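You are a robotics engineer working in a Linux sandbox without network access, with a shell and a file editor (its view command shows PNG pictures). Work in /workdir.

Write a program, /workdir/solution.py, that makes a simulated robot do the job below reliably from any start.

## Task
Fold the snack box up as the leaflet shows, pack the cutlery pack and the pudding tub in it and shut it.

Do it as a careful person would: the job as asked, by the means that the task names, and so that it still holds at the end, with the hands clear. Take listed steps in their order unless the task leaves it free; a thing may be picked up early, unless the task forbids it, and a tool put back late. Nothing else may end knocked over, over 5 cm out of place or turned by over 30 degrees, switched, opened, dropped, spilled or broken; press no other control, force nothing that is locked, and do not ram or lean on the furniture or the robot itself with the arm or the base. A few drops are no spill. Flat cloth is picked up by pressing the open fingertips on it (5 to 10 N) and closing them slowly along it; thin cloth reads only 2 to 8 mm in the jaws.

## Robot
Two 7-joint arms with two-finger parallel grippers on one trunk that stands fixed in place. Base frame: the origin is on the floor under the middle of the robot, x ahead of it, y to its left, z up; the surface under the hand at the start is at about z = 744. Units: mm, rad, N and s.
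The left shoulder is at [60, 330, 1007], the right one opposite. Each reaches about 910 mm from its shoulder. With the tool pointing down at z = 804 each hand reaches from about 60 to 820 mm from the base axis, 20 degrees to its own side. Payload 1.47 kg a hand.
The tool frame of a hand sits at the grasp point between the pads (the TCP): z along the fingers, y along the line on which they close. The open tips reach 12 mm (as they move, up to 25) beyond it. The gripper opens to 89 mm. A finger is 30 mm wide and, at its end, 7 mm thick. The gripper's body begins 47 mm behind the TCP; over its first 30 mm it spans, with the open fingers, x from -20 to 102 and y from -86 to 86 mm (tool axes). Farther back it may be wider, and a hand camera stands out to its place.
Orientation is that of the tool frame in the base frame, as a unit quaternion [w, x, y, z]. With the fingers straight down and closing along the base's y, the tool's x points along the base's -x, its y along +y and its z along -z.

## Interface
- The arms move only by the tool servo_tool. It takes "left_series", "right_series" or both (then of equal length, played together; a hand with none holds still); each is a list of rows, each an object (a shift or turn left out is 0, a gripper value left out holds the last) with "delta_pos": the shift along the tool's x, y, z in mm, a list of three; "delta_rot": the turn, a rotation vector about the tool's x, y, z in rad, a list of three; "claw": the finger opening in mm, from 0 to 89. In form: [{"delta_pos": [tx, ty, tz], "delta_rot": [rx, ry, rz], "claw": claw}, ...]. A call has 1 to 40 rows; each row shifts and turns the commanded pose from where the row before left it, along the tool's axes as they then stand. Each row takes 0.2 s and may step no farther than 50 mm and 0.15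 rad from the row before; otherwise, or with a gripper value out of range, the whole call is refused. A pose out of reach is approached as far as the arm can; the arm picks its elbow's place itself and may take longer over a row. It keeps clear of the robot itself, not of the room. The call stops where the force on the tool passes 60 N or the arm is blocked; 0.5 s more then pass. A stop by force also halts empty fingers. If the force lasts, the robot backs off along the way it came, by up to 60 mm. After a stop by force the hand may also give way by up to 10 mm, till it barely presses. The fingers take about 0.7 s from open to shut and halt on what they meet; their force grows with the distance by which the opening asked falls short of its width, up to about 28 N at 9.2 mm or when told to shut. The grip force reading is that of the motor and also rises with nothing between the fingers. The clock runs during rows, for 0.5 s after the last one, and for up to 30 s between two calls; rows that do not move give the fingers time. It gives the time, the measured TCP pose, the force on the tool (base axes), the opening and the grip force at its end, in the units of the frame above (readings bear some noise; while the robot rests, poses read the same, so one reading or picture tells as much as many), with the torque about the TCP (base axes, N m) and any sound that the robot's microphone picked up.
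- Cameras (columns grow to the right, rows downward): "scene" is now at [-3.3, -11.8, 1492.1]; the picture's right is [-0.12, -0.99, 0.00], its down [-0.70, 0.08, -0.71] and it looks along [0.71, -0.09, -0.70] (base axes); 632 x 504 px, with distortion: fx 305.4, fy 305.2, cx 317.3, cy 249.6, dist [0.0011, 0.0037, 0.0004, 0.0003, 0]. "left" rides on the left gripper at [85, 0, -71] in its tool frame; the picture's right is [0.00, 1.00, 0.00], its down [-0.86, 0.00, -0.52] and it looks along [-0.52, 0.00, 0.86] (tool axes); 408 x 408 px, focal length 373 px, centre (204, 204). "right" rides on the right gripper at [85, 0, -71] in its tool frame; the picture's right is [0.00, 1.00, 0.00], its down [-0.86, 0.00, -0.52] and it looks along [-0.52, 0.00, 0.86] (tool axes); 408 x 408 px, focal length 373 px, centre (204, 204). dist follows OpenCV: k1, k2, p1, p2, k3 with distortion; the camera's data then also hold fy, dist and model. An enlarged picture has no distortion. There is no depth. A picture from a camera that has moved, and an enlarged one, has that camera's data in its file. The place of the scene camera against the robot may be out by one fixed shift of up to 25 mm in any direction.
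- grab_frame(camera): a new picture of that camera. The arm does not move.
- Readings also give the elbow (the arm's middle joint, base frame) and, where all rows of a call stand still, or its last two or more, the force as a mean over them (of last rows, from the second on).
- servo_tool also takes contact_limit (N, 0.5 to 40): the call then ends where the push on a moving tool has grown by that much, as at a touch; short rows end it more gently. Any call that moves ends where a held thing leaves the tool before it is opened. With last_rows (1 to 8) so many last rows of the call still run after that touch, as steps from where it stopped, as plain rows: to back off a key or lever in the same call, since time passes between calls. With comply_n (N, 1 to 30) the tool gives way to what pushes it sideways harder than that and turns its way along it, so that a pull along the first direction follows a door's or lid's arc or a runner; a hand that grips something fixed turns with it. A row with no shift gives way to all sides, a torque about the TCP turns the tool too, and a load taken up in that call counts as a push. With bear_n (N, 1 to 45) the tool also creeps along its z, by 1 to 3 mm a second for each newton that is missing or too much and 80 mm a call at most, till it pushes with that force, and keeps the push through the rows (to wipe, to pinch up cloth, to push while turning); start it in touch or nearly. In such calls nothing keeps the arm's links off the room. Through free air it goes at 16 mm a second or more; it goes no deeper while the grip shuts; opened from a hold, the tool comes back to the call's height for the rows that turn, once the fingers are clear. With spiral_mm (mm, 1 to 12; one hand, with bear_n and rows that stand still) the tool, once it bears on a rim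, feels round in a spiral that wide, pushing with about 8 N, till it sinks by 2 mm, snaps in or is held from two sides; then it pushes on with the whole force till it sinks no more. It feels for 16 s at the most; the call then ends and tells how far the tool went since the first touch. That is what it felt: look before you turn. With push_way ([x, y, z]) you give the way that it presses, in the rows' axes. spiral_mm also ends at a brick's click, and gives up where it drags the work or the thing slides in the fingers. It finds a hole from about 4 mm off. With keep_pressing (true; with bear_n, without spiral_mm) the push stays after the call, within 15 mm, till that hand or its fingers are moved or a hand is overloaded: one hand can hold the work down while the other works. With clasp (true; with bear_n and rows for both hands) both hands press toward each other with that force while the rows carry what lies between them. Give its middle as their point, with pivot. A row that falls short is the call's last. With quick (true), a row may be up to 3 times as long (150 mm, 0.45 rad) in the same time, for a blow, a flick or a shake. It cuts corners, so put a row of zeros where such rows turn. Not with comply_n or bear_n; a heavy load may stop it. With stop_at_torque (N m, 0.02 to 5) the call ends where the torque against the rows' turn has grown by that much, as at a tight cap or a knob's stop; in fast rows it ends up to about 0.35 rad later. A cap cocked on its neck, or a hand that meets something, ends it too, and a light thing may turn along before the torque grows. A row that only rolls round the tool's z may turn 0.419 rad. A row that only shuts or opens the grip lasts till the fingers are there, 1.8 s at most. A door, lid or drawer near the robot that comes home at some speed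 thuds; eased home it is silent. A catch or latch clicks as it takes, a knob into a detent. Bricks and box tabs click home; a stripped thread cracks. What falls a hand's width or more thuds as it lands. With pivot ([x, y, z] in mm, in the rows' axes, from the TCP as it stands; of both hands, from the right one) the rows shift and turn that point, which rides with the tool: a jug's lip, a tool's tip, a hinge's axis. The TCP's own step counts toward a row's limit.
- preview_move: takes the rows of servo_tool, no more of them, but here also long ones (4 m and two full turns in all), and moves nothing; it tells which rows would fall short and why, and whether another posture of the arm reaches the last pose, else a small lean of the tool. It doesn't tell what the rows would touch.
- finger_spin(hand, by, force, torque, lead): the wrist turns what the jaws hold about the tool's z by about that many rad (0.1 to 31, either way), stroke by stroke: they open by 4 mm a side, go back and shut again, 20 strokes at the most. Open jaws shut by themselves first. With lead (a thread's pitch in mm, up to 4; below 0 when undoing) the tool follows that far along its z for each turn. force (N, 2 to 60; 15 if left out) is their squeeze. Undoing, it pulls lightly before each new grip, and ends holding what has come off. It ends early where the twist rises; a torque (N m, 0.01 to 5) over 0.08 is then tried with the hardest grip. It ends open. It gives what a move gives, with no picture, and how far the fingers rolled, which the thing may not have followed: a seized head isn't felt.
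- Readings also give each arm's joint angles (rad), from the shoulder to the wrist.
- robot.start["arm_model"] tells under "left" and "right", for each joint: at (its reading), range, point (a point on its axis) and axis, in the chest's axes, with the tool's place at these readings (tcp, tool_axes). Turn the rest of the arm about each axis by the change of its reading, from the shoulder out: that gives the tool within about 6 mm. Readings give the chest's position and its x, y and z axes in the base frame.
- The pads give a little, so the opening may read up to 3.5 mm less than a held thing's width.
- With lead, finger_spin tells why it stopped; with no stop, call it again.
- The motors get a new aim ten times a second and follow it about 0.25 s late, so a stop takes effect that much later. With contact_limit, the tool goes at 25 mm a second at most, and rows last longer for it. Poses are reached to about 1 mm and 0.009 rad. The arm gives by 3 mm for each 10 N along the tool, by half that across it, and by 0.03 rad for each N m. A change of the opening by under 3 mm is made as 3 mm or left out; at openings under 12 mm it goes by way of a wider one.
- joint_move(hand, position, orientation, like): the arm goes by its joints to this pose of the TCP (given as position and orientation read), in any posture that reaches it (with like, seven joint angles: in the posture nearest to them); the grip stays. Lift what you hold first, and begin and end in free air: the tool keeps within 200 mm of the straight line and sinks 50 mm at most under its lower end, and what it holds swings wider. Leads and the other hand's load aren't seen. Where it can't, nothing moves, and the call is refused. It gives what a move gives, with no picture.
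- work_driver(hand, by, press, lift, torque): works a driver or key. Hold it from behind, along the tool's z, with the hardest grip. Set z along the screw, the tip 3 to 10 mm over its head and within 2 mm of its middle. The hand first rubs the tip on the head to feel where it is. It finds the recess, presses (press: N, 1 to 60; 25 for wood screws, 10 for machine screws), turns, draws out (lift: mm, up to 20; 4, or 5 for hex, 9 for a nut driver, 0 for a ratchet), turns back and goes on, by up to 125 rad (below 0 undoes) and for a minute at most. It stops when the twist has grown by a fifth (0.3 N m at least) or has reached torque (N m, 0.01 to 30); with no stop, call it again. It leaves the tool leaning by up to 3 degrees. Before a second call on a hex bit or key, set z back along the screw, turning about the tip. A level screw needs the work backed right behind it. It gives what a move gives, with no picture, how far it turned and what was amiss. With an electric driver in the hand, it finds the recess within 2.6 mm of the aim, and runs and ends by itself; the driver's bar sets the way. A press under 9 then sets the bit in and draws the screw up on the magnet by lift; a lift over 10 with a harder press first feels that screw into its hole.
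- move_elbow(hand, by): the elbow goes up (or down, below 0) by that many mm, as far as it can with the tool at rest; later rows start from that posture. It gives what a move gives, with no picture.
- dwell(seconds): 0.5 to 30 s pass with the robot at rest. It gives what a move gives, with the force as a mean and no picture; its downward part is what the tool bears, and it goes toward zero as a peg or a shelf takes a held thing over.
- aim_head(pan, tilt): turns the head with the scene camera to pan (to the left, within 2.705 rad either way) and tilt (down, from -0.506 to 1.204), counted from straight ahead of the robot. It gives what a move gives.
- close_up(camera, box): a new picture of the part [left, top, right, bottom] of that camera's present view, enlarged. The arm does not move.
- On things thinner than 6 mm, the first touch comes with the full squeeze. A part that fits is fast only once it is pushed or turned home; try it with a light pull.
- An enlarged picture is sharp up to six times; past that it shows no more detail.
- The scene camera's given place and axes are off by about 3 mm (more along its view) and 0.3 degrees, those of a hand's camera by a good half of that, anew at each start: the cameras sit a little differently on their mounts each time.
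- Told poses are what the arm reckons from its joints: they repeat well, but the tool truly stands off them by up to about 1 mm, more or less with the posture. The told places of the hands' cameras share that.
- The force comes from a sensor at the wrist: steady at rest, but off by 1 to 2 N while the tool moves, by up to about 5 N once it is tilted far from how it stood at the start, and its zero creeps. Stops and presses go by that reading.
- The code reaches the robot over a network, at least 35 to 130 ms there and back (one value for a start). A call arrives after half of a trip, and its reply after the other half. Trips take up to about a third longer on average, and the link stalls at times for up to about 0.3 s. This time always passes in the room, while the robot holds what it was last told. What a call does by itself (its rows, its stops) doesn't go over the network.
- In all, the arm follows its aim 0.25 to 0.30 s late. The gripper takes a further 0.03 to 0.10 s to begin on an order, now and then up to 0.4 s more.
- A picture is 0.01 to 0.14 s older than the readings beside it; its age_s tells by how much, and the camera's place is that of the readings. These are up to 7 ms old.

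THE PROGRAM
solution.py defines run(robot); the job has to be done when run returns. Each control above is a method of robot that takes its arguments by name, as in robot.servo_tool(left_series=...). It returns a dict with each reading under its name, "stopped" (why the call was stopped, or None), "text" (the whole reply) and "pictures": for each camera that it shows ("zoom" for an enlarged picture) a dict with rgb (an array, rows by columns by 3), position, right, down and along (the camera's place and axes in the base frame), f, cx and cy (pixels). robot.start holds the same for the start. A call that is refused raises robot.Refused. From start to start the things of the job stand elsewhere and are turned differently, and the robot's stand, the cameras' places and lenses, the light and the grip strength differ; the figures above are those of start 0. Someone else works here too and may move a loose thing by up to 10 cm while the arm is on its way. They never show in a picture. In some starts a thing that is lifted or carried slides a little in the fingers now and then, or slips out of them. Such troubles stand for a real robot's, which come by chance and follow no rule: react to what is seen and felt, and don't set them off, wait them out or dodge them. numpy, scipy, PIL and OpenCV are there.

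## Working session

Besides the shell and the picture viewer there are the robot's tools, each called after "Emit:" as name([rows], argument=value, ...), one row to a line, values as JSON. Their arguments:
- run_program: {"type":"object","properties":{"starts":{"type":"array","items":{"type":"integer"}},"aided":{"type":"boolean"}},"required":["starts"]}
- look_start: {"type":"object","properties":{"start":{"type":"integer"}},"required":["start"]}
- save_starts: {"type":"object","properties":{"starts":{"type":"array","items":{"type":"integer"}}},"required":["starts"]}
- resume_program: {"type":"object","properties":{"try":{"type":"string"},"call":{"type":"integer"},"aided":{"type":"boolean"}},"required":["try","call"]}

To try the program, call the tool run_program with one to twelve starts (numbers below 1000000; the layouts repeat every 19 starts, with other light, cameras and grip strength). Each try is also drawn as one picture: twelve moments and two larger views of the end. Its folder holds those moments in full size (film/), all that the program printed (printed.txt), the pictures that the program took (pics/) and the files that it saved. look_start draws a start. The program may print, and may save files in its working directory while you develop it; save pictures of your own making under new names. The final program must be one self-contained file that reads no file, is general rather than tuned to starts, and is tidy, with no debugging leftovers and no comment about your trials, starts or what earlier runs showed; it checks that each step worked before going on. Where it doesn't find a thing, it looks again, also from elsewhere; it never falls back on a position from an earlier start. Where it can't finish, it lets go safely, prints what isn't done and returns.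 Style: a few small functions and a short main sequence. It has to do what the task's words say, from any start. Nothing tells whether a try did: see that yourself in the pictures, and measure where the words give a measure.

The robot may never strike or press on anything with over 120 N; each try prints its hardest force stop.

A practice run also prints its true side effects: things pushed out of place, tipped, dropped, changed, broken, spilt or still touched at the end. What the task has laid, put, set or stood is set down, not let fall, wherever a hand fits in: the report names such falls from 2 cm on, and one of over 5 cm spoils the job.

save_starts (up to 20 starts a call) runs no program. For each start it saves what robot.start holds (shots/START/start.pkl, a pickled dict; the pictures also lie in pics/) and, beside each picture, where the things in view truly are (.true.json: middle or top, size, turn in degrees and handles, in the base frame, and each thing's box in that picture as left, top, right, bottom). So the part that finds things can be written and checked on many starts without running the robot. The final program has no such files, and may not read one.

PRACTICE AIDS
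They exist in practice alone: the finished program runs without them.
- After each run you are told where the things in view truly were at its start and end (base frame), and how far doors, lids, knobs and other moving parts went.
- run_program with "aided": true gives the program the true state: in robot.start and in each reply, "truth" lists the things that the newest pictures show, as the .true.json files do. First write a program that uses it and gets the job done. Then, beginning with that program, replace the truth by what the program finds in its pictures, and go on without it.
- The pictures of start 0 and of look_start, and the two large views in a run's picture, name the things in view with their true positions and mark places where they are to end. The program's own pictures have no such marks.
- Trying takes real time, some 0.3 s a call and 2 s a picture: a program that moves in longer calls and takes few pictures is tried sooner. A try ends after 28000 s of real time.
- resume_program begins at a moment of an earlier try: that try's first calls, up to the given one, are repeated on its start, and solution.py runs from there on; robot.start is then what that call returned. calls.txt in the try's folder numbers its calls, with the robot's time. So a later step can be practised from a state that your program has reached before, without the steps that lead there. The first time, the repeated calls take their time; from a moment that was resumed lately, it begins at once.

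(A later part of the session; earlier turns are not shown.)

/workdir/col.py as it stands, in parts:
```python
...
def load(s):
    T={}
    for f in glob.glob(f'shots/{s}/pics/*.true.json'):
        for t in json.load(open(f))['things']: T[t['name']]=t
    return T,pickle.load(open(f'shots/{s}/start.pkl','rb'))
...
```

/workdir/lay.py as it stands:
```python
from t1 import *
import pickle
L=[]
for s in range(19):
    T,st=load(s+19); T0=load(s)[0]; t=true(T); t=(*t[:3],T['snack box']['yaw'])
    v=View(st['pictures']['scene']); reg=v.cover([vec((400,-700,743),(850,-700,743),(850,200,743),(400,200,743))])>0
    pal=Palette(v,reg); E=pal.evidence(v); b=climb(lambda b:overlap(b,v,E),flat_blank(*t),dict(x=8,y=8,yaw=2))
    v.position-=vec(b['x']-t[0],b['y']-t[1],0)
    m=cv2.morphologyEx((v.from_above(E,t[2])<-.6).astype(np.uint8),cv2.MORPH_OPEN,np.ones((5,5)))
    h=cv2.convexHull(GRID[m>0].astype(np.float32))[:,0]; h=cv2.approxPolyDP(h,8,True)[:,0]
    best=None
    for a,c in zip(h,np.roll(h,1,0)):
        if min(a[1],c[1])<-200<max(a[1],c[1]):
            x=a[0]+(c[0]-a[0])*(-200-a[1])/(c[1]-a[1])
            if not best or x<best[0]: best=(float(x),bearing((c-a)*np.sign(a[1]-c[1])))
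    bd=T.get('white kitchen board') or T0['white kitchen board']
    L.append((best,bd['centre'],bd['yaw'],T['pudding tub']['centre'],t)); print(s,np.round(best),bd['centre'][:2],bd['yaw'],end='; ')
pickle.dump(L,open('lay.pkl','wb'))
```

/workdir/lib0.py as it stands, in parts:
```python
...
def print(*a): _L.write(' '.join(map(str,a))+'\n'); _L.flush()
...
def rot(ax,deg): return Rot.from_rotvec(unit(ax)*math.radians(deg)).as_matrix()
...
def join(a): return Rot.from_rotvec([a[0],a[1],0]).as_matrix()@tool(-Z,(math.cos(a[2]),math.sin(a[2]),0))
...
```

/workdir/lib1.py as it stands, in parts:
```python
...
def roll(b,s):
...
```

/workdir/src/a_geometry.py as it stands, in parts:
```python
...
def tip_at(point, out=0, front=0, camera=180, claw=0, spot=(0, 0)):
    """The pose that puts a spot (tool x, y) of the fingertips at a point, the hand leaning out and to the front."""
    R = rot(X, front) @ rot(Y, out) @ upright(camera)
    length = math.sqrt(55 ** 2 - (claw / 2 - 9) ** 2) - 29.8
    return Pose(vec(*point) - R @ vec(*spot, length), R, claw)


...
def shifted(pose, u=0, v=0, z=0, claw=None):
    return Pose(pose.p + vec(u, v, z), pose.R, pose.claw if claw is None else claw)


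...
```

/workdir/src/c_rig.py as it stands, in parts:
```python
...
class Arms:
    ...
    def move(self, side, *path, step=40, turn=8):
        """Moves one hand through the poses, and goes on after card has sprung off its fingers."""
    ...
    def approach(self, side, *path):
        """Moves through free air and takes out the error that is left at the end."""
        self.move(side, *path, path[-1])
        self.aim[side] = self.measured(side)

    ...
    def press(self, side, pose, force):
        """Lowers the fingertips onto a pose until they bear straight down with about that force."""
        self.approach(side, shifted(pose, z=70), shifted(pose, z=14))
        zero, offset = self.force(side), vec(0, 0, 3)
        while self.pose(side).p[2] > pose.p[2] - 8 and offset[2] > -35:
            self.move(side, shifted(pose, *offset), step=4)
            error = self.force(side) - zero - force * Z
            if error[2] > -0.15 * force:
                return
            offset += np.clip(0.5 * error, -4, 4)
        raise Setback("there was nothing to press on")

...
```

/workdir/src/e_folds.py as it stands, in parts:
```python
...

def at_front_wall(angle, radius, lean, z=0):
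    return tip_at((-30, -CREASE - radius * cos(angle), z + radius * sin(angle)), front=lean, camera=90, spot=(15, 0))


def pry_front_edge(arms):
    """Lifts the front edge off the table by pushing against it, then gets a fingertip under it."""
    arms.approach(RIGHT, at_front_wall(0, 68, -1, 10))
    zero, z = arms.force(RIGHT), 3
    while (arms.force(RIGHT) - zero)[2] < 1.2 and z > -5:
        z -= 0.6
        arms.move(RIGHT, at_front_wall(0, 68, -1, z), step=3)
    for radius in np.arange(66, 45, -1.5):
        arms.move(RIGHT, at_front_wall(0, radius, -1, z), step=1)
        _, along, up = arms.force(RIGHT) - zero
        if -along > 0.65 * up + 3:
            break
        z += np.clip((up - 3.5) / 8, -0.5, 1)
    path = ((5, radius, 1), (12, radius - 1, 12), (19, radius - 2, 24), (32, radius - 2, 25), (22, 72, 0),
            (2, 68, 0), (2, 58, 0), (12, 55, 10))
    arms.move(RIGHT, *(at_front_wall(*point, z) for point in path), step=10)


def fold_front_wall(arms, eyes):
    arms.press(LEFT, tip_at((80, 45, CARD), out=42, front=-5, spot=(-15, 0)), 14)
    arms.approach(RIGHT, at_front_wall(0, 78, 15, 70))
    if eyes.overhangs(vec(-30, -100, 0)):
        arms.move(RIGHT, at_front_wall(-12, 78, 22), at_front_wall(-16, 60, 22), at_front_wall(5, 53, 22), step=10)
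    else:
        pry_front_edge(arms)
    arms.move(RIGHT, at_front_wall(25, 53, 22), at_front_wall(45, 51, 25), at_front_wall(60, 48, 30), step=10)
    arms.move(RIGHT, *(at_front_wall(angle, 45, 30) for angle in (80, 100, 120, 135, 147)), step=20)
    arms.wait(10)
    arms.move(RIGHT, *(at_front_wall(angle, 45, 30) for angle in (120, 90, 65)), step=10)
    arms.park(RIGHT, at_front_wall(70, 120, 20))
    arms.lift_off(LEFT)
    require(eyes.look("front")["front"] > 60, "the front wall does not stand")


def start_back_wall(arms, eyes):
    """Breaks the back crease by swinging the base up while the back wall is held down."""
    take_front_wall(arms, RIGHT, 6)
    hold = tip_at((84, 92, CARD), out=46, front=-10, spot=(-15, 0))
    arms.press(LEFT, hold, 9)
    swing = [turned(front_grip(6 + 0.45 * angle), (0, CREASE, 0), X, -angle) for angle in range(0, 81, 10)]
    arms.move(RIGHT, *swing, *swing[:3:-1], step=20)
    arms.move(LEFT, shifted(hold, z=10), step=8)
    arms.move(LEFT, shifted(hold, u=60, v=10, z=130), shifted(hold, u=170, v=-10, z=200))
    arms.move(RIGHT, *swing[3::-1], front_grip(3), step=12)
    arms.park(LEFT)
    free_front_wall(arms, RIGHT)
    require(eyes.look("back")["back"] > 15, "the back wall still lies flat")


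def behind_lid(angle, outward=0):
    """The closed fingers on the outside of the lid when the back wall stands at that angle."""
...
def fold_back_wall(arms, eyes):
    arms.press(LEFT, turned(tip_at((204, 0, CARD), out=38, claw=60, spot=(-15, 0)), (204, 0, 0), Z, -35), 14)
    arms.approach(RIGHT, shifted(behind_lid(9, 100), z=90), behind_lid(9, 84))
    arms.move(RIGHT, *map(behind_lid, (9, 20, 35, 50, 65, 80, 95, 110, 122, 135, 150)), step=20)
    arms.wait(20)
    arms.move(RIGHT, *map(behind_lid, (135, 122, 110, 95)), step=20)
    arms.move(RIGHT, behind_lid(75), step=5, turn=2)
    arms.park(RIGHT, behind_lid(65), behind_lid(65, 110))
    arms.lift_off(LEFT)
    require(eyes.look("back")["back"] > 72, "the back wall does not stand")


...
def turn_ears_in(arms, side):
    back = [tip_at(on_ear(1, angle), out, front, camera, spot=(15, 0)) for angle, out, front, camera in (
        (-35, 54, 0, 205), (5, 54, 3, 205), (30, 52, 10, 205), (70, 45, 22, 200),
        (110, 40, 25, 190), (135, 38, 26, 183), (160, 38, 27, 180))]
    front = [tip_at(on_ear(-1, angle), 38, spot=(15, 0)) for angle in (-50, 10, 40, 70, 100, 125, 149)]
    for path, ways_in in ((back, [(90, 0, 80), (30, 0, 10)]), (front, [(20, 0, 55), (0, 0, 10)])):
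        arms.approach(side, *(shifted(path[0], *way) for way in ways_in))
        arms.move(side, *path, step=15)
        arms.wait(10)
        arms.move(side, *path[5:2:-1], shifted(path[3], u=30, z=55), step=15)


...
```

```bash
cd /workdir && python3 - <<'E'
s=open('lay.py').read()
s=s.replace("    bd=T.get('white kitchen board') or T0['white kitchen board']\n","""    pk,tb=(vec(*T[n]['centre']) for n in('cutlery pack','pudding tub')); Rk=rot(Z,T['cutlery pack']['yaw']); d=np.sign((tb-pk)@Rk)
    bd=T.get('white kitchen board') or T0.get('white kitchen board') or dict(centre=(pk+Rk@(d*vec(35,41,0))).round(),yaw=T['cutlery pack']['yaw']+90)
""")
open('lay.py','w').write(s)
E
python3 lay.py; cat > need.py <<'E'
from fake import *
import pickle
L=pickle.load(open('lay.pkl','rb'))
OUT=np.vstack([a+(b-a)*t for p in PANELS.values() for a,b in zip(p.outline,np.roll(p.outline,1,0)) for t in(0,.25,.5,.75)])
def free(l,x,y,a):
    (ex,ea),bc,by,tub,_=l; n=rot(Z,ea)@Y; R=rot(Z,a); o=vec(x,y,0); depth=lambda P:(P@R.T+o-vec(ex,-200,0))@n
    P=(OUT@R.T+o-vec(*bc[:2],0))@rot(Z,by); gap=np.linalg.norm(np.maximum(np.abs(P[:,:2])-(75,130),0),axis=1).min()
    sup=depth(vec((-100,-70,0),(100,-70,0),(-204,-45,0))).min(); lf=450-depth(OUT).max(); d=depth(vec(-30,-120,0))
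    if sup<0: return '_'
    if lf<0: return '^'
    if gap<8: return 'b'
    return 'O' if d<-22 else 'F' if d>14 else '-'
if __name__=='__main__':
  print()
  for s in map(int,sys.argv[1:]):
    print('layout',s)
    for x in range(610,339,-30):
        r='  '.join(''.join(free(L[s],x,y,a) for y in range(0,-361,-40)) for a in(-120,-110,-100,-90,-80,-70))
        if set(r)&set('OF-'): print(x,r)
E
python3 need.py 0 4 5 7 11 13 16 17; python3 - <<'E'
import pickle
R=pickle.load(open('/workdir/fmap.pkl','rb'))
for p in[(580,-280,-100),(580,-200,-110),(550,-80,-80),(520,-320,-100),(490,-320,-110),(460,-280,-90),(400,-320,-120),(430,-240,-100),(460,-120,-80)]:
    print(p,' '.join(f'{k}={v}' for k,v in R[p].items() if v>4)[:520])
E
```

```text
0 [ 399. -104.] [747.0, 115.0] 111.0; 1 [ 289. -103.] [686. 199.] -31.0; 2 [368. -89.] [668.0, 207.0] -117.0; 3 [370. -99.] [634.0, 123.0] -122.0; 4 [ 343. -104.] [605.0, 135.0] -113.0; 5 [ 451. -103.] [739.  38.] 9.0; 6 [281. -82.] [432.0, 230.0] 1.0; 7 [ 372. -104.] [735.0, -42.0] 62.0; 8 [435. -83.] [710.0, 330.0] -150.0; 9 [267. -83.] [489.0, 255.0] 66.0; 10 [ 286. -105.] [683. 104.] 101.0; 11 [ 319. -120.] [565.0, -128.0] -10.0; 12 [418. -96.] [758. 144.] -40.0; 13 [346. -94.] [507.0, 134.0] 164.0; 14 [403. -80.] [671.0, 299.0] 27.0; 15 [477. -77.] [679.0, 405.0] -115.0; 16 [354. -89.] [742.  55.] -6.0; 17 [343. -88.] [739.0, 91.0] -29.0; 18 [404. -99.] [743.0, 81.0] -95.0; 
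layout 0
550 bbbbbb^^^^  bbbbbb^^^^  bbbbbb^^^^  bbbbbF^^^^  ___bbF^^^^  ______FF^^
520 ___bb-FFF^  __bbbb-FF^  __bb---FF^  ___b----F^  ______-FF^  _________F
490 ______---F  _____O----  ____OOO---  ______O---  _________-  __________
460 _________-  ________O-  _______OOO  _________O  __________  __________
layout 4
490 _bbbbF^^^^  bbbbFF^^^^  bbbbbFF^^^  _bbb-F^^^^  ____bFF^^^  ______FF^^
460 ____--FFF^  __bb---FF^  __bb----FF  ____----F^  _______-FF  _________F
430 _______--F  _____OO---  _____OO---  ______O---  __________  __________
400 _________-  ________O-  ________OO  _________O  __________  __________
layout 5
580 __bbbbbb^^  _bbbbbbb^^  bbbbbbbbF^  __bbbbbF^^  _____bbF^^  ________FF
550 _____bbbFF  ____bbbb-F  ___bbb----  _____bb---  ________--  __________
520 _________-  _______O--  ______OOO-  ________O-  __________  __________
layout 7
490 ___bbbbFF^  __bbbbbFF^  _bbbbbb-FF  ___bbbb-F^  ______bbFF  _________F
460 ______b--F  _____Ob---  _____bO---  ______b---  _________-  __________
430 __________  ________O-  ________OO  _________O  __________  __________
layout 11
layout 13
490 bbbbbbFFF^  bbbbbbb^^^  bbbbbbbF^^  bbbbbbbFF^  bbbbbbb^^^  bbbbbbFFF^
460 ___bbbbFFF  bbbbbb--FF  bbbbbb----  bbbbbbb---  bbbbbb----  _________-
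430 __________  _________-  ____bbOOO-  ____bbOOOO  _________O  __________
layout 16
490 bbbbFbbFFF  bbbbFFFFFF  bbbbbFFFFF  bbbbbbFF--  bbbbbbb---  bbbbbbb---
460 __________  bbbb------  bbbbb-----  bbbbbb----  bbbbbbb---  bb________
430 __________  __________  __________  bbbbbbOOOO  __________  __________
layout 17
490 bbbbbFFFFF  ^^bbbFFFFF  ^^^^bFFFFF  bbbbbFFFFF  ^^^bbbFFFF  ^^^bbbFFFF
460 bbbFbFFFF_  bbbFFFFF--  bbbb------  bbbbb-----  bbbbb-----  bbbbbb----
430 __________  __________  bbbb______  bbbbOOOOOO  bbbbbOOO__  __________
(580, -280, -100) l:fold_front_wall+1:err=13 l:fold_front_wall+12:err=58 l:fold_front_wall+12:swing=88 l:start_back_wall+4:err=70 l:start_back_wall+7:err=67 l:start_back_wall+8:err=66 l:start_back_wall+10:err=23 r:fold_back_wall+2:err=21 r:fold_back_wall+3:err=170 r:fold_back_wall+5:err=154 r:fold_back_wall+6:err=40 r:fold_back_wall+7:err=116 r:fold_back_wall+7:swing=110 l:turn_ears_in+6:err=82 l:turn_ears_in+7:err=84 l:turn_ears_in+9:err=52 l:raise_side+9:err=118 l:raise_side+11:err=113 l:raise_side+13:err=100 l:raise_side+15:err=9
(580, -200, -110) l:fold_front_wall+1:err=17 l:fold_front_wall+12:err=33 l:fold_front_wall+12:swing=75 l:start_back_wall+4:err=86 l:start_back_wall+7:err=80 l:start_back_wall+8:err=100 l:start_back_wall+10:err=85 l:start_back_wall+10:swing=75 l:turn_ears_in+6:err=67 l:turn_ears_in+7:err=46 l:fold_wing+9:err=51 l:fold_wing+10:err=39 l:fold_wing+13:err=33 l:fold_wing+13:swing=75
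(550, -80, -80) r:start_back_wall+6:err=15 r:fold_back_wall+2:err=38 r:fold_back_wall+3:err=28
(520, -320, -100) l:start_back_wall+4:err=36 l:start_back_wall+7:err=36 l:start_back_wall+8:err=31 l:start_back_wall+10:err=83 l:start_back_wall+10:swing=98
(490, -320, -110) l:fold_front_wall+12:err=59 l:fold_front_wall+12:swing=88 l:start_back_wall+4:err=64 l:start_back_wall+7:err=61 l:start_back_wall+8:err=64 l:start_back_wall+10:err=29 l:turn_ears_in+6:err=92 l:turn_ears_in+7:err=93 l:turn_ears_in+9:err=61 l:raise_side+9:err=115 l:raise_side+11:err=113 l:raise_side+13:err=102 l:raise_side+15:err=93 l:raise_side+15:swing=110
(460, -280, -90) r:fold_front_wall+2:near=15 r:fold_front_wall+4:near=31 r:fold_front_wall+4:x=30 r:fold_front_wall+7:near=20 r:fold_front_wall+7:x=6 r:fold_front_wall+8:near=7 r:fold_front_wall+10:near=20 r:fold_front_wall+11:err=65 r:fold_front_wall+11:near=16 r:fold_front_wall+11:swing=177 r:raise_side+15:swing=99
(400, -320, -120) r:fold_front_wall+2:x=24 r:fold_front_wall+2:near=59 r:fold_front_wall+4:x=43 r:fold_front_wall+7:x=23 r:fold_front_wall+8:x=7 r:fold_front_wall+10:x=18 r:fold_front_wall+11:x=12 r:fold_front_wall+11:near=51 r:take_front_wall+2:x=19 r:take_front_wall+2:near=38 r:take_front_wall+3:near=20 l:start_back_wall+4:err=38 l:start_back_wall+7:err=38 l:start_back_wall+8:err=44 l:start_back_wall+10:err=70 l:start_back_wall+10:swing=93 r:free_front_wall+2:near=21 r:free_front_wall+2:x=16 r:fold_back_wall+7:x=13 l:turn_ears_in+
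(430, -240, -100) r:fold_front_wall+2:near=19 r:fold_front_wall+2:x=25 r:fold_front_wall+4:x=52 r:fold_front_wall+7:x=28 r:fold_front_wall+8:x=12 r:fold_front_wall+10:x=23 r:fold_front_wall+11:x=17 r:fold_front_wall+11:near=8
(460, -120, -80) r:fold_front_wall+4:x=9 l:fold_back_wall+8:swing=133 l:roll_side+24:swing=146
```

```bash
cd /workdir && python3 - <<'E'
s=open('lay.py').read()
s=s.replace("    h=cv2.convexHull","    n,lab,stt,_=cv2.connectedComponentsWithStats(m); m=(stt[lab,4]>800)&(lab>0)\n    h=cv2.convexHull").replace(",bd['centre'][:2],bd['yaw'],end",",end")
open('lay.py','w').write(s)
s=open('need.py').read()
s=s.replace("(-204,-45,0)","(-190,-15,0)").replace("lf=450","lf=460").replace("range(610,339,-30)","range(610,279,-30)")
open('need.py','w').write(s)
s=open('src/e_folds.py').read()
i=s.index('def at_front_wall'); j=s.index('def start_back_wall')
t=s[i:j].replace('RIGHT','@@').replace('LEFT','RIGHT').replace('@@','LEFT').replace('(-30, -CREASE','(22, -CREASE').replace("tip_at((80, 45, CARD), out=42, front=-5","tip_at((45, 45, CARD), out=35, front=-5").replace('vec(-30, -100','vec(-22, -100')
s=s[:i]+t+s[j:]
s=s.replace("hold = tip_at((84, 92, CARD), out=46","hold = tip_at((135, 92, CARD), out=48").replace("shifted(hold, u=60, v=10, z=130), shifted(hold, u=170, v=-10, z=200)","shifted(hold, u=70, v=10, z=60), shifted(hold, u=140, z=130)")
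s=s.replace("shifted(behind_lid(9, 100), z=90), behind_lid(9, 84)","shifted(behind_lid(9, 75), v=-20, z=90), behind_lid(9, 65)")
s=s.replace("(-35, 54, 0, 205), (5, 54, 3, 205), (30, 52, 10, 205)","(-35, 60, 0, 205), (5, 60, 3, 205), (30, 56, 10, 205)").replace("[(90, 0, 80), (30, 0, 10)]","[(90, -20, 50), (35, 0, 10)]")
open('src/e_folds.py','w').write(s)
s=open('src/c_rig.py').read()
s=s.replace("self.approach(side, shifted(pose, z=70), shifted(pose, z=14))","self.approach(side, shifted(pose, u=15, z=60), shifted(pose, z=14))")
open('src/c_rig.py','w').write(s)
E
python3 lay.py; python3 need.py 5 7 11 13 15 16 17
```

```text
0 [ 399. -104.]; 1 [ 289. -103.]; 2 [368. -89.]; 3 [370. -99.]; 4 [ 343. -104.]; 5 [ 451. -103.]; 6 [281. -82.]; 7 [ 372. -104.]; 8 [435. -83.]; 9 [267. -83.]; 10 [ 286. -105.]; 11 [ 319. -120.]; 12 [418. -96.]; 13 [346. -94.]; 14 [403. -80.]; 15 [477. -77.]; 16 [ 451. -100.]; 17 [445. -97.]; 18 [404. -99.]; 
layout 5
580 __bbbbbbF^  _bbbbbbbF^  bbbbbbbbFF  __bbbbbFF^  ___bbbbFFF  _____bbbFF
550 _____bbbFF  ____bbbb-F  ___bbb----  _____bb---  ______bb--  ________-F
520 _________-  _______O--  ______OOO-  ________O-  _________-  __________
layout 7
490 ___bbbbFFF  __bbbbbFFF  _bbbbbb-FF  ___bbbb-FF  ____bbbbFF  ______bbFF
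460 ______b--F  _____Ob---  _____bO---  ______b---  _______---  _________-
430 __________  ________O-  ________OO  _________O  __________  __________
layout 11
layout 13
490 bbbbbbFFFF  bbbbbbbFFF  bbbbbbbFFF  bbbbbbbFFF  bbbbbbbFFF  bbbbbbFFFF
460 ___bbbbFFF  bbbbbb--FF  bbbbbb----  bbbbbbb---  bbbbbb----  ___bbb----
430 __________  _________-  ____bbOOO-  ____bbOOOO  ________OO  __________
layout 15
610 FFFFFFF___  ^FFFFFF___  ^^FFFFF-__  ^^FFFF----  ^^FFF----O  ^^FFF----O
580 FFF_______  FFFF______  FFFF-_____  FFF---____  FF----OO__  F----OOO__
550 __________  F_________  F-________  ---_______  ---OO_____  --OO______
520 __________  __________  __________  __________  OO________  O_________
layout 16
580 __bbbbbbFF  bbbbbbbbFF  bbbbbbbbFF  bbbbbb-FFF  __bbbbbFFF  ___bbbbbFF
550 ______b-FF  ____bbbb--  __bbbb----  ____bb----  ______b---  _______b--
520 __________  ________O-  ______OOOO  ________OO  __________  __________
layout 17
580 bbbbbbbFFF  bbbbbbbFFF  bbbbbbbFFF  bbbbbbFFFF  bbbbbbbFFF  bbbbbbbFFF
550 _____b-FFF  ___bbb----  bbbbbb----  _bbbbb----  ____bbb---  ______b---
520 __________  _________-  ______OOOO  _______OOO  __________  __________
```

```bash
cd /workdir && python3 - <<'E'
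s=open('src/e_folds.py').read()
i=s.index("    arms.approach(LEFT, at_front_wall(0, 78, 15, 70))"); j=s.index("    arms.move(LEFT, at_front_wall(25, 53")
s=s[:i]+"    pry_front_edge(arms)\n"+s[j:]
s=s.replace("arms.approach(LEFT, at_front_wall(0, 68, -1, 10))","arms.approach(LEFT, at_front_wall(0, 68, -1, 70), at_front_wall(0, 68, -1, 10))").replace("z > -5","z > -7")
open('src/e_folds.py','w').write(s)
E
echo "[(530,-260,-100),(550,-280,-100),(440,-290,-100),(490,-300,-95),(440,-250,-95),(560,-120,-80),(580,-60,-95),(470,-200,-100),(450,-120,-85),(440,-150,-80),(370,-400,-105)]" > crit.txt; python3 fake.py "$(cat crit.txt)" 900
```

```text
(530, -260, -100) 
(550, -280, -100) l:start_back_wall+4:err=24 l:start_back_wall+7:err=23 l:start_back_wall+8:err=19 l:start_back_wall+10:J4=1 l:start_back_wall+10:err=78 l:start_back_wall+10:swing=96
(440, -290, -100) r:turn_ears_in+7:J7=1 r:turn_ears_in+6:J1=1 r:raise_side+9:J1=1 r:raise_side+15:swing=77
(490, -300, -95) r:turn_ears_in+7:J7=1 r:turn_ears_in+9:J7=1
(440, -250, -95) r:turn_ears_in+7:J7=1 r:raise_side+9:J1=1 r:raise_side+15:swing=132
(560, -120, -80) r:start_back_wall+6:err=24 r:fold_back_wall+2:err=40 r:fold_back_wall+3:err=35 r:fold_back_wall+7:err=20 r:straighten_back_wall+1:err=22 r:straighten_back_wall+1:J4=1 r:straighten_back_wall+2:err=9 r:straighten_back_wall+2:J4=1 r:straighten_back_wall+4:err=9 r:straighten_back_wall+4:J4=1 r:straighten_back_wall+5:err=16 r:straighten_back_wall+5:J4=1 l:roll_side+24:swing=72
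(580, -60, -95) 
(470, -200, -100) r:turn_ears_in+7:J7=1 r:turn_ears_in+9:J7=1
(450, -120, -85) r:turn_ears_in+7:J7=1 r:turn_ears_in+9:J7=1
(440, -150, -80) r:turn_ears_in+7:J7=1 r:raise_side+15:swing=124 r:roll_side+24:swing=103 l:roll_side+24:J1=1 l:roll_side+24:swing=152
(370, -400, -105) l:pry_front_edge+15:x=4 l:fold_front_wall+3:x=7 l:fold_front_wall+6:x=3 l:fold_front_wall+7:x=1 r:turn_ears_in+7:J7=1 r:turn_ears_in+9:J7=1 r:turn_ears_in+6:J1=1 r:turn_ears_in+6:x=19 r:turn_ears_in+7:x=17 r:raise_side+9:x=16 r:raise_side+11:x=5 r:raise_side+11:J1=1 r:raise_side+13:J1=1 r:raise_side+13:x=15 r:raise_side+15:x=8 r:raise_side+15:swing=106 r:roll_side+20:near=18 r:roll_side+22:near=13
```

```bash
cd /workdir && ls && wc -l src/* && cat src/a_geometry.py src/b_vision.py
```

```text
col.py
crit.txt
fake.py
fitc.py
fmap.pkl
fmap.py
kin.py
lay.pkl
lay.py
lib0.py
lib1.py
lib1_good.py
lib1_old.py
log.txt
m.png
m0.png
m1.png
main.py
mk.sh
mont.py
need.py
pics
pr.sh
rect.py
runs
shots
solution.py
src
start0
t1.py
top.py
  151 src/a_geometry.py
  101 src/b_vision.py
  147 src/c_rig.py
  247 src/e_folds.py
  646 total
"""Folds the snack box, packs the cutlery pack and the pudding tub, and shuts the lid.

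Lengths are in mm and angles in degrees. The box frame has its origin on the table under the
middle of the base panel, u to the right, v toward the lid and z up. Hand poses are written for
the right hand (side +1) and are mirrored in u for the left hand (side -1).
"""
import itertools
import math
import re
from collections import namedtuple

import cv2
import numpy as np
from scipy.spatial.transform import Rotation

RIGHT, LEFT = 1, -1
SIDES = (RIGHT, LEFT)
NAME = {RIGHT: "right", LEFT: "left"}
X, Y, Z = np.eye(3)


class Setback(Exception):
    """A step did not work out; it may be tried again."""


def require(condition, complaint):
    if not condition:
        raise Setback(complaint)


# ---------------------------------------------------------------- geometry

Pose = namedtuple("Pose", "p R claw")


def vec(*values):
    return np.array(values, float)


def unit(v):
    return v / np.linalg.norm(v)


def sin(angle):
    return math.sin(math.radians(angle))


def cos(angle):
    return math.cos(math.radians(angle))


def bearing(v):
    return math.degrees(math.atan2(v[1], v[0]))


def wrap(angle, period=360):
    return (angle + period / 2) % period - period / 2


def rot(axis, angle):
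    return cv2.Rodrigues(axis * math.radians(angle))[0]


def turn_between(a, b):
    return Rotation.from_matrix(a.T @ b).as_rotvec()


def upright(camera):
    """Tool axes with the fingers straight down and the hand camera on that bearing."""
    return rot(Z, camera) * vec(1, -1, -1)


def tip_at(point, out=0, front=0, camera=180, claw=0, spot=(0, 0)):
    """The pose that puts a spot (tool x, y) of the fingertips at a point, the hand leaning out and to the front."""
    R = rot(X, front) @ rot(Y, out) @ upright(camera)
    length = math.sqrt(55 ** 2 - (claw / 2 - 9) ** 2) - 29.8
    return Pose(vec(*point) - R @ vec(*spot, length), R, claw)


def turned(pose, pivot, axis, angle):
    Q, pivot = rot(axis, angle), vec(*pivot)
    return Pose(pivot + Q @ (pose.p - pivot), Q @ pose.R, pose.claw)


def shifted(pose, u=0, v=0, z=0, claw=None):
    return Pose(pose.p + vec(u, v, z), pose.R, pose.claw if claw is None else claw)


def drawn_back(pose, distance, claw=None):
    return shifted(pose, *(-distance * pose.R[:, 2]), claw=claw)


# ---------------------------------------------------------------- the blank

Panel = namedtuple("Panel", "parent hinge axis outline")
CREASE, SIDE_CREASE, EAR_CREASE = 58.5, 100.85, 98.5
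WALL, LID, CARD = 62.2, 114.3, 1.5


def make_panels():
    """The panels of the flat blank, parents first, keyed by name or by (name, side)."""
    def flat(points):
        return np.array([(u, v, CARD / 2) for u, v in points])

    def middle(parent, v, half):
        return Panel(parent, vec(0, v, CARD / 2), np.sign(v) * X, flat(half + [(-a, b) for a, b in half[::-1]]))

    panels = {
        "base": middle(None, 0, [(SIDE_CREASE, -CREASE), (SIDE_CREASE, CREASE)]),
        "front": middle("base", -CREASE, [(98.5, -CREASE), (98.5, -120.3)]),
        "back": middle("base", CREASE, [(98.5, CREASE), (98.5, 120.7)]),
        "lid": middle("back", 120.7, [(93, 120.7), (93, 235)]),
        "flap": middle("lid", 235, [(88.5, 235), (88.5, 276), (81, 288), (70, 292.3)]),
    }
    ear = [(EAR_CREASE, 120.3), (130, 116.5), (153, 103.5), (153, 63), (EAR_CREASE, 61)]
    for side in SIDES:
        for name, parent, outline in (
                ("front ear", "front", [(u, -v) for u, v in ear]),
                ("back ear", "back", ear),
                ("outer", "base", [(SIDE_CREASE, -59), (162.9, -59), (162.9, 59), (SIDE_CREASE, 59)]),
                ("top", ("outer", side), [(162.9, -56.5), (167.7, -56.5), (167.7, 56.5), (162.9, 56.5)]),
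                ("inner", ("top", side), [(167.7, -56.5), (229, -53.5), (229, 53.5), (167.7, 56.5)]),
                ("wing", "lid", [(93, 123), (108.5, 125.5), (120.5, 134), (146.7, 171.5), (146.7, 211.5), (93, 231)])):
            points = flat([(side * u, v) for u, v in outline])
            panels[name, side] = Panel(parent, points[0], -side * Y, points)
    return panels


PANELS = make_panels()
PLACE = ("x", "y", "yaw")


def flat_blank(x, y, z, yaw):
    """A state of the box: its place on the table and the angle of every crease."""
    return {"x": x, "y": y, "z": z, "yaw": yaw, **dict.fromkeys(PANELS, 0.0)}


def box_frame(box):
    return vec(box["x"], box["y"], box["z"]), rot(Z, box["yaw"])


def outlines(box):
    """The outline of every panel in the base frame."""
    frames, result = {None: box_frame(box)}, {}
    for key, panel in PANELS.items():
        origin, R = frames[panel.parent]
        Q = R @ rot(panel.axis, box[key])
        frames[key] = origin + (R - Q) @ panel.hinge, Q
        result[key] = frames[key][0] + panel.outline @ Q.T
    return result


# ---------------------------------------------------------------- seeing

CELL = 5
GRID = np.stack(np.mgrid[0:1100:CELL, -1000:700:CELL], -1).astype(float)


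class View:
    """A picture with its camera."""

    def __init__(self, picture, offset=0):
        self.rgb = cv2.GaussianBlur(np.asarray(picture["rgb"], np.float32), (0, 0), 1)
        self.position = vec(*picture["position"]) + offset
        self.axes = vec(picture["right"], picture["down"], picture["along"])
        self.focal, self.centre = picture["f"], vec(picture["cx"], picture["cy"]) - 0.5

    def project(self, points):
        local = (points - self.position) @ self.axes.T
        return local[..., :2] / np.maximum(local[..., 2:], 20) * self.focal + self.centre

    def on_level(self, pixels, z):
        rays = (pixels - self.centre) / self.focal @ self.axes[:2] + self.axes[2]
        return self.position + rays * (z - self.position[2]) / rays[..., 2:]

    def from_above(self, image, z, grid=GRID):
        pixels = self.project(np.dstack([grid, np.full(grid.shape[:2], z)]))
        return cv2.remap(image, pixels.astype(np.float32), None, cv2.INTER_LINEAR)

    def cover(self, polygons):
        mask = np.zeros(self.rgb.shape[:2], np.uint8)
        for polygon in polygons:
            cv2.fillConvexPoly(mask, np.round(self.project(polygon) * 16).astype(np.int32), 1, shift=4)
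        return mask


class Palette:
    """How white things, the table and the card look to one camera, learnt from a picture of the flat blank."""

    def __init__(self, view, region):
        pixels = view.rgb[region]
        level = np.percentile(pixels.sum(1), 75) / 3
        self.white, self.floor = np.ones(3), 0.04 * level
        tints = self.tint(pixels[pixels.sum(1) > level])
        self.tints = vec((0, 0), (-0.35, -0.12), (0.15, -0.3))
        for _ in range(8):
            kind = ((tints[:, None] - self.tints) ** 2).sum(2).argmin(1)
            for k in np.unique(kind):
                self.tints[k] = np.median(tints[kind == k], 0)
        self.white = np.exp(np.insert(self.tints[0], 1, 0))
        self.tints -= self.tints[0].copy()

    def tint(self, rgb):
        log = np.log(rgb / self.white + self.floor)
        return log[..., ::2] - log[..., 1:2]

    def evidence(self, view):
        """+1 on card, -1 on the table and about 0 on anything grey, such as the arms."""
        distance = ((self.tint(view.rgb)[..., None, :] - self.tints) ** 2).sum(-1)
        weight = np.exp((distance.min(-1, keepdims=True) - distance) / 0.02)
        return (weight @ vec(-0.05, -1, 1) / weight.sum(-1)).astype(np.float32)


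def climb(score, state, steps, halvings=7):
    """Maximises a score by trying each entry of the state up and down, in ever smaller steps."""
    best = score(state)
    for level in range(halvings):
        for _ in range(8):
            before = best
            for key, sign in itertools.product(steps, (1, -1)):
                trial = {**state, key: state[key] + sign * steps[key] / 2 ** level}
                value = score(trial)
                if value > best:
                    state, best = trial, value
            if best == before:
                break
    return state


def overlap(box, view, evidence):
    mask = view.cover(outlines(box).values())
    return cv2.mean(evidence, mask)[0] * cv2.countNonZero(mask)


def stencil(polygons, yaw):
    """Polygons of the box frame as a kernel over GRID."""
    kernel = np.zeros((161, 161), np.float32)
    for polygon in polygons:
        cells = (np.asarray(polygon)[:, :2] @ rot(Z, yaw)[:2, :2].T)[:, ::-1] / CELL + 80
        cv2.fillConvexPoly(kernel, np.round(cells).astype(np.int32), 1)
    return kernel


def find_blank(view, evidence, z):
    """Searches the whole table for the flat blank."""
    plan, found = view.from_above(evidence, z), []
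    for yaw in range(-270, 90, 6):
        match = cv2.filter2D(plan, -1, stencil([p.outline for p in PANELS.values()], yaw), borderType=cv2.BORDER_CONSTANT)
        found.append((match.max(), *GRID.reshape(-1, 2)[match.argmax()], yaw))
    _, x, y, yaw = max(found)
    return flat_blank(x, y, z, yaw)
```

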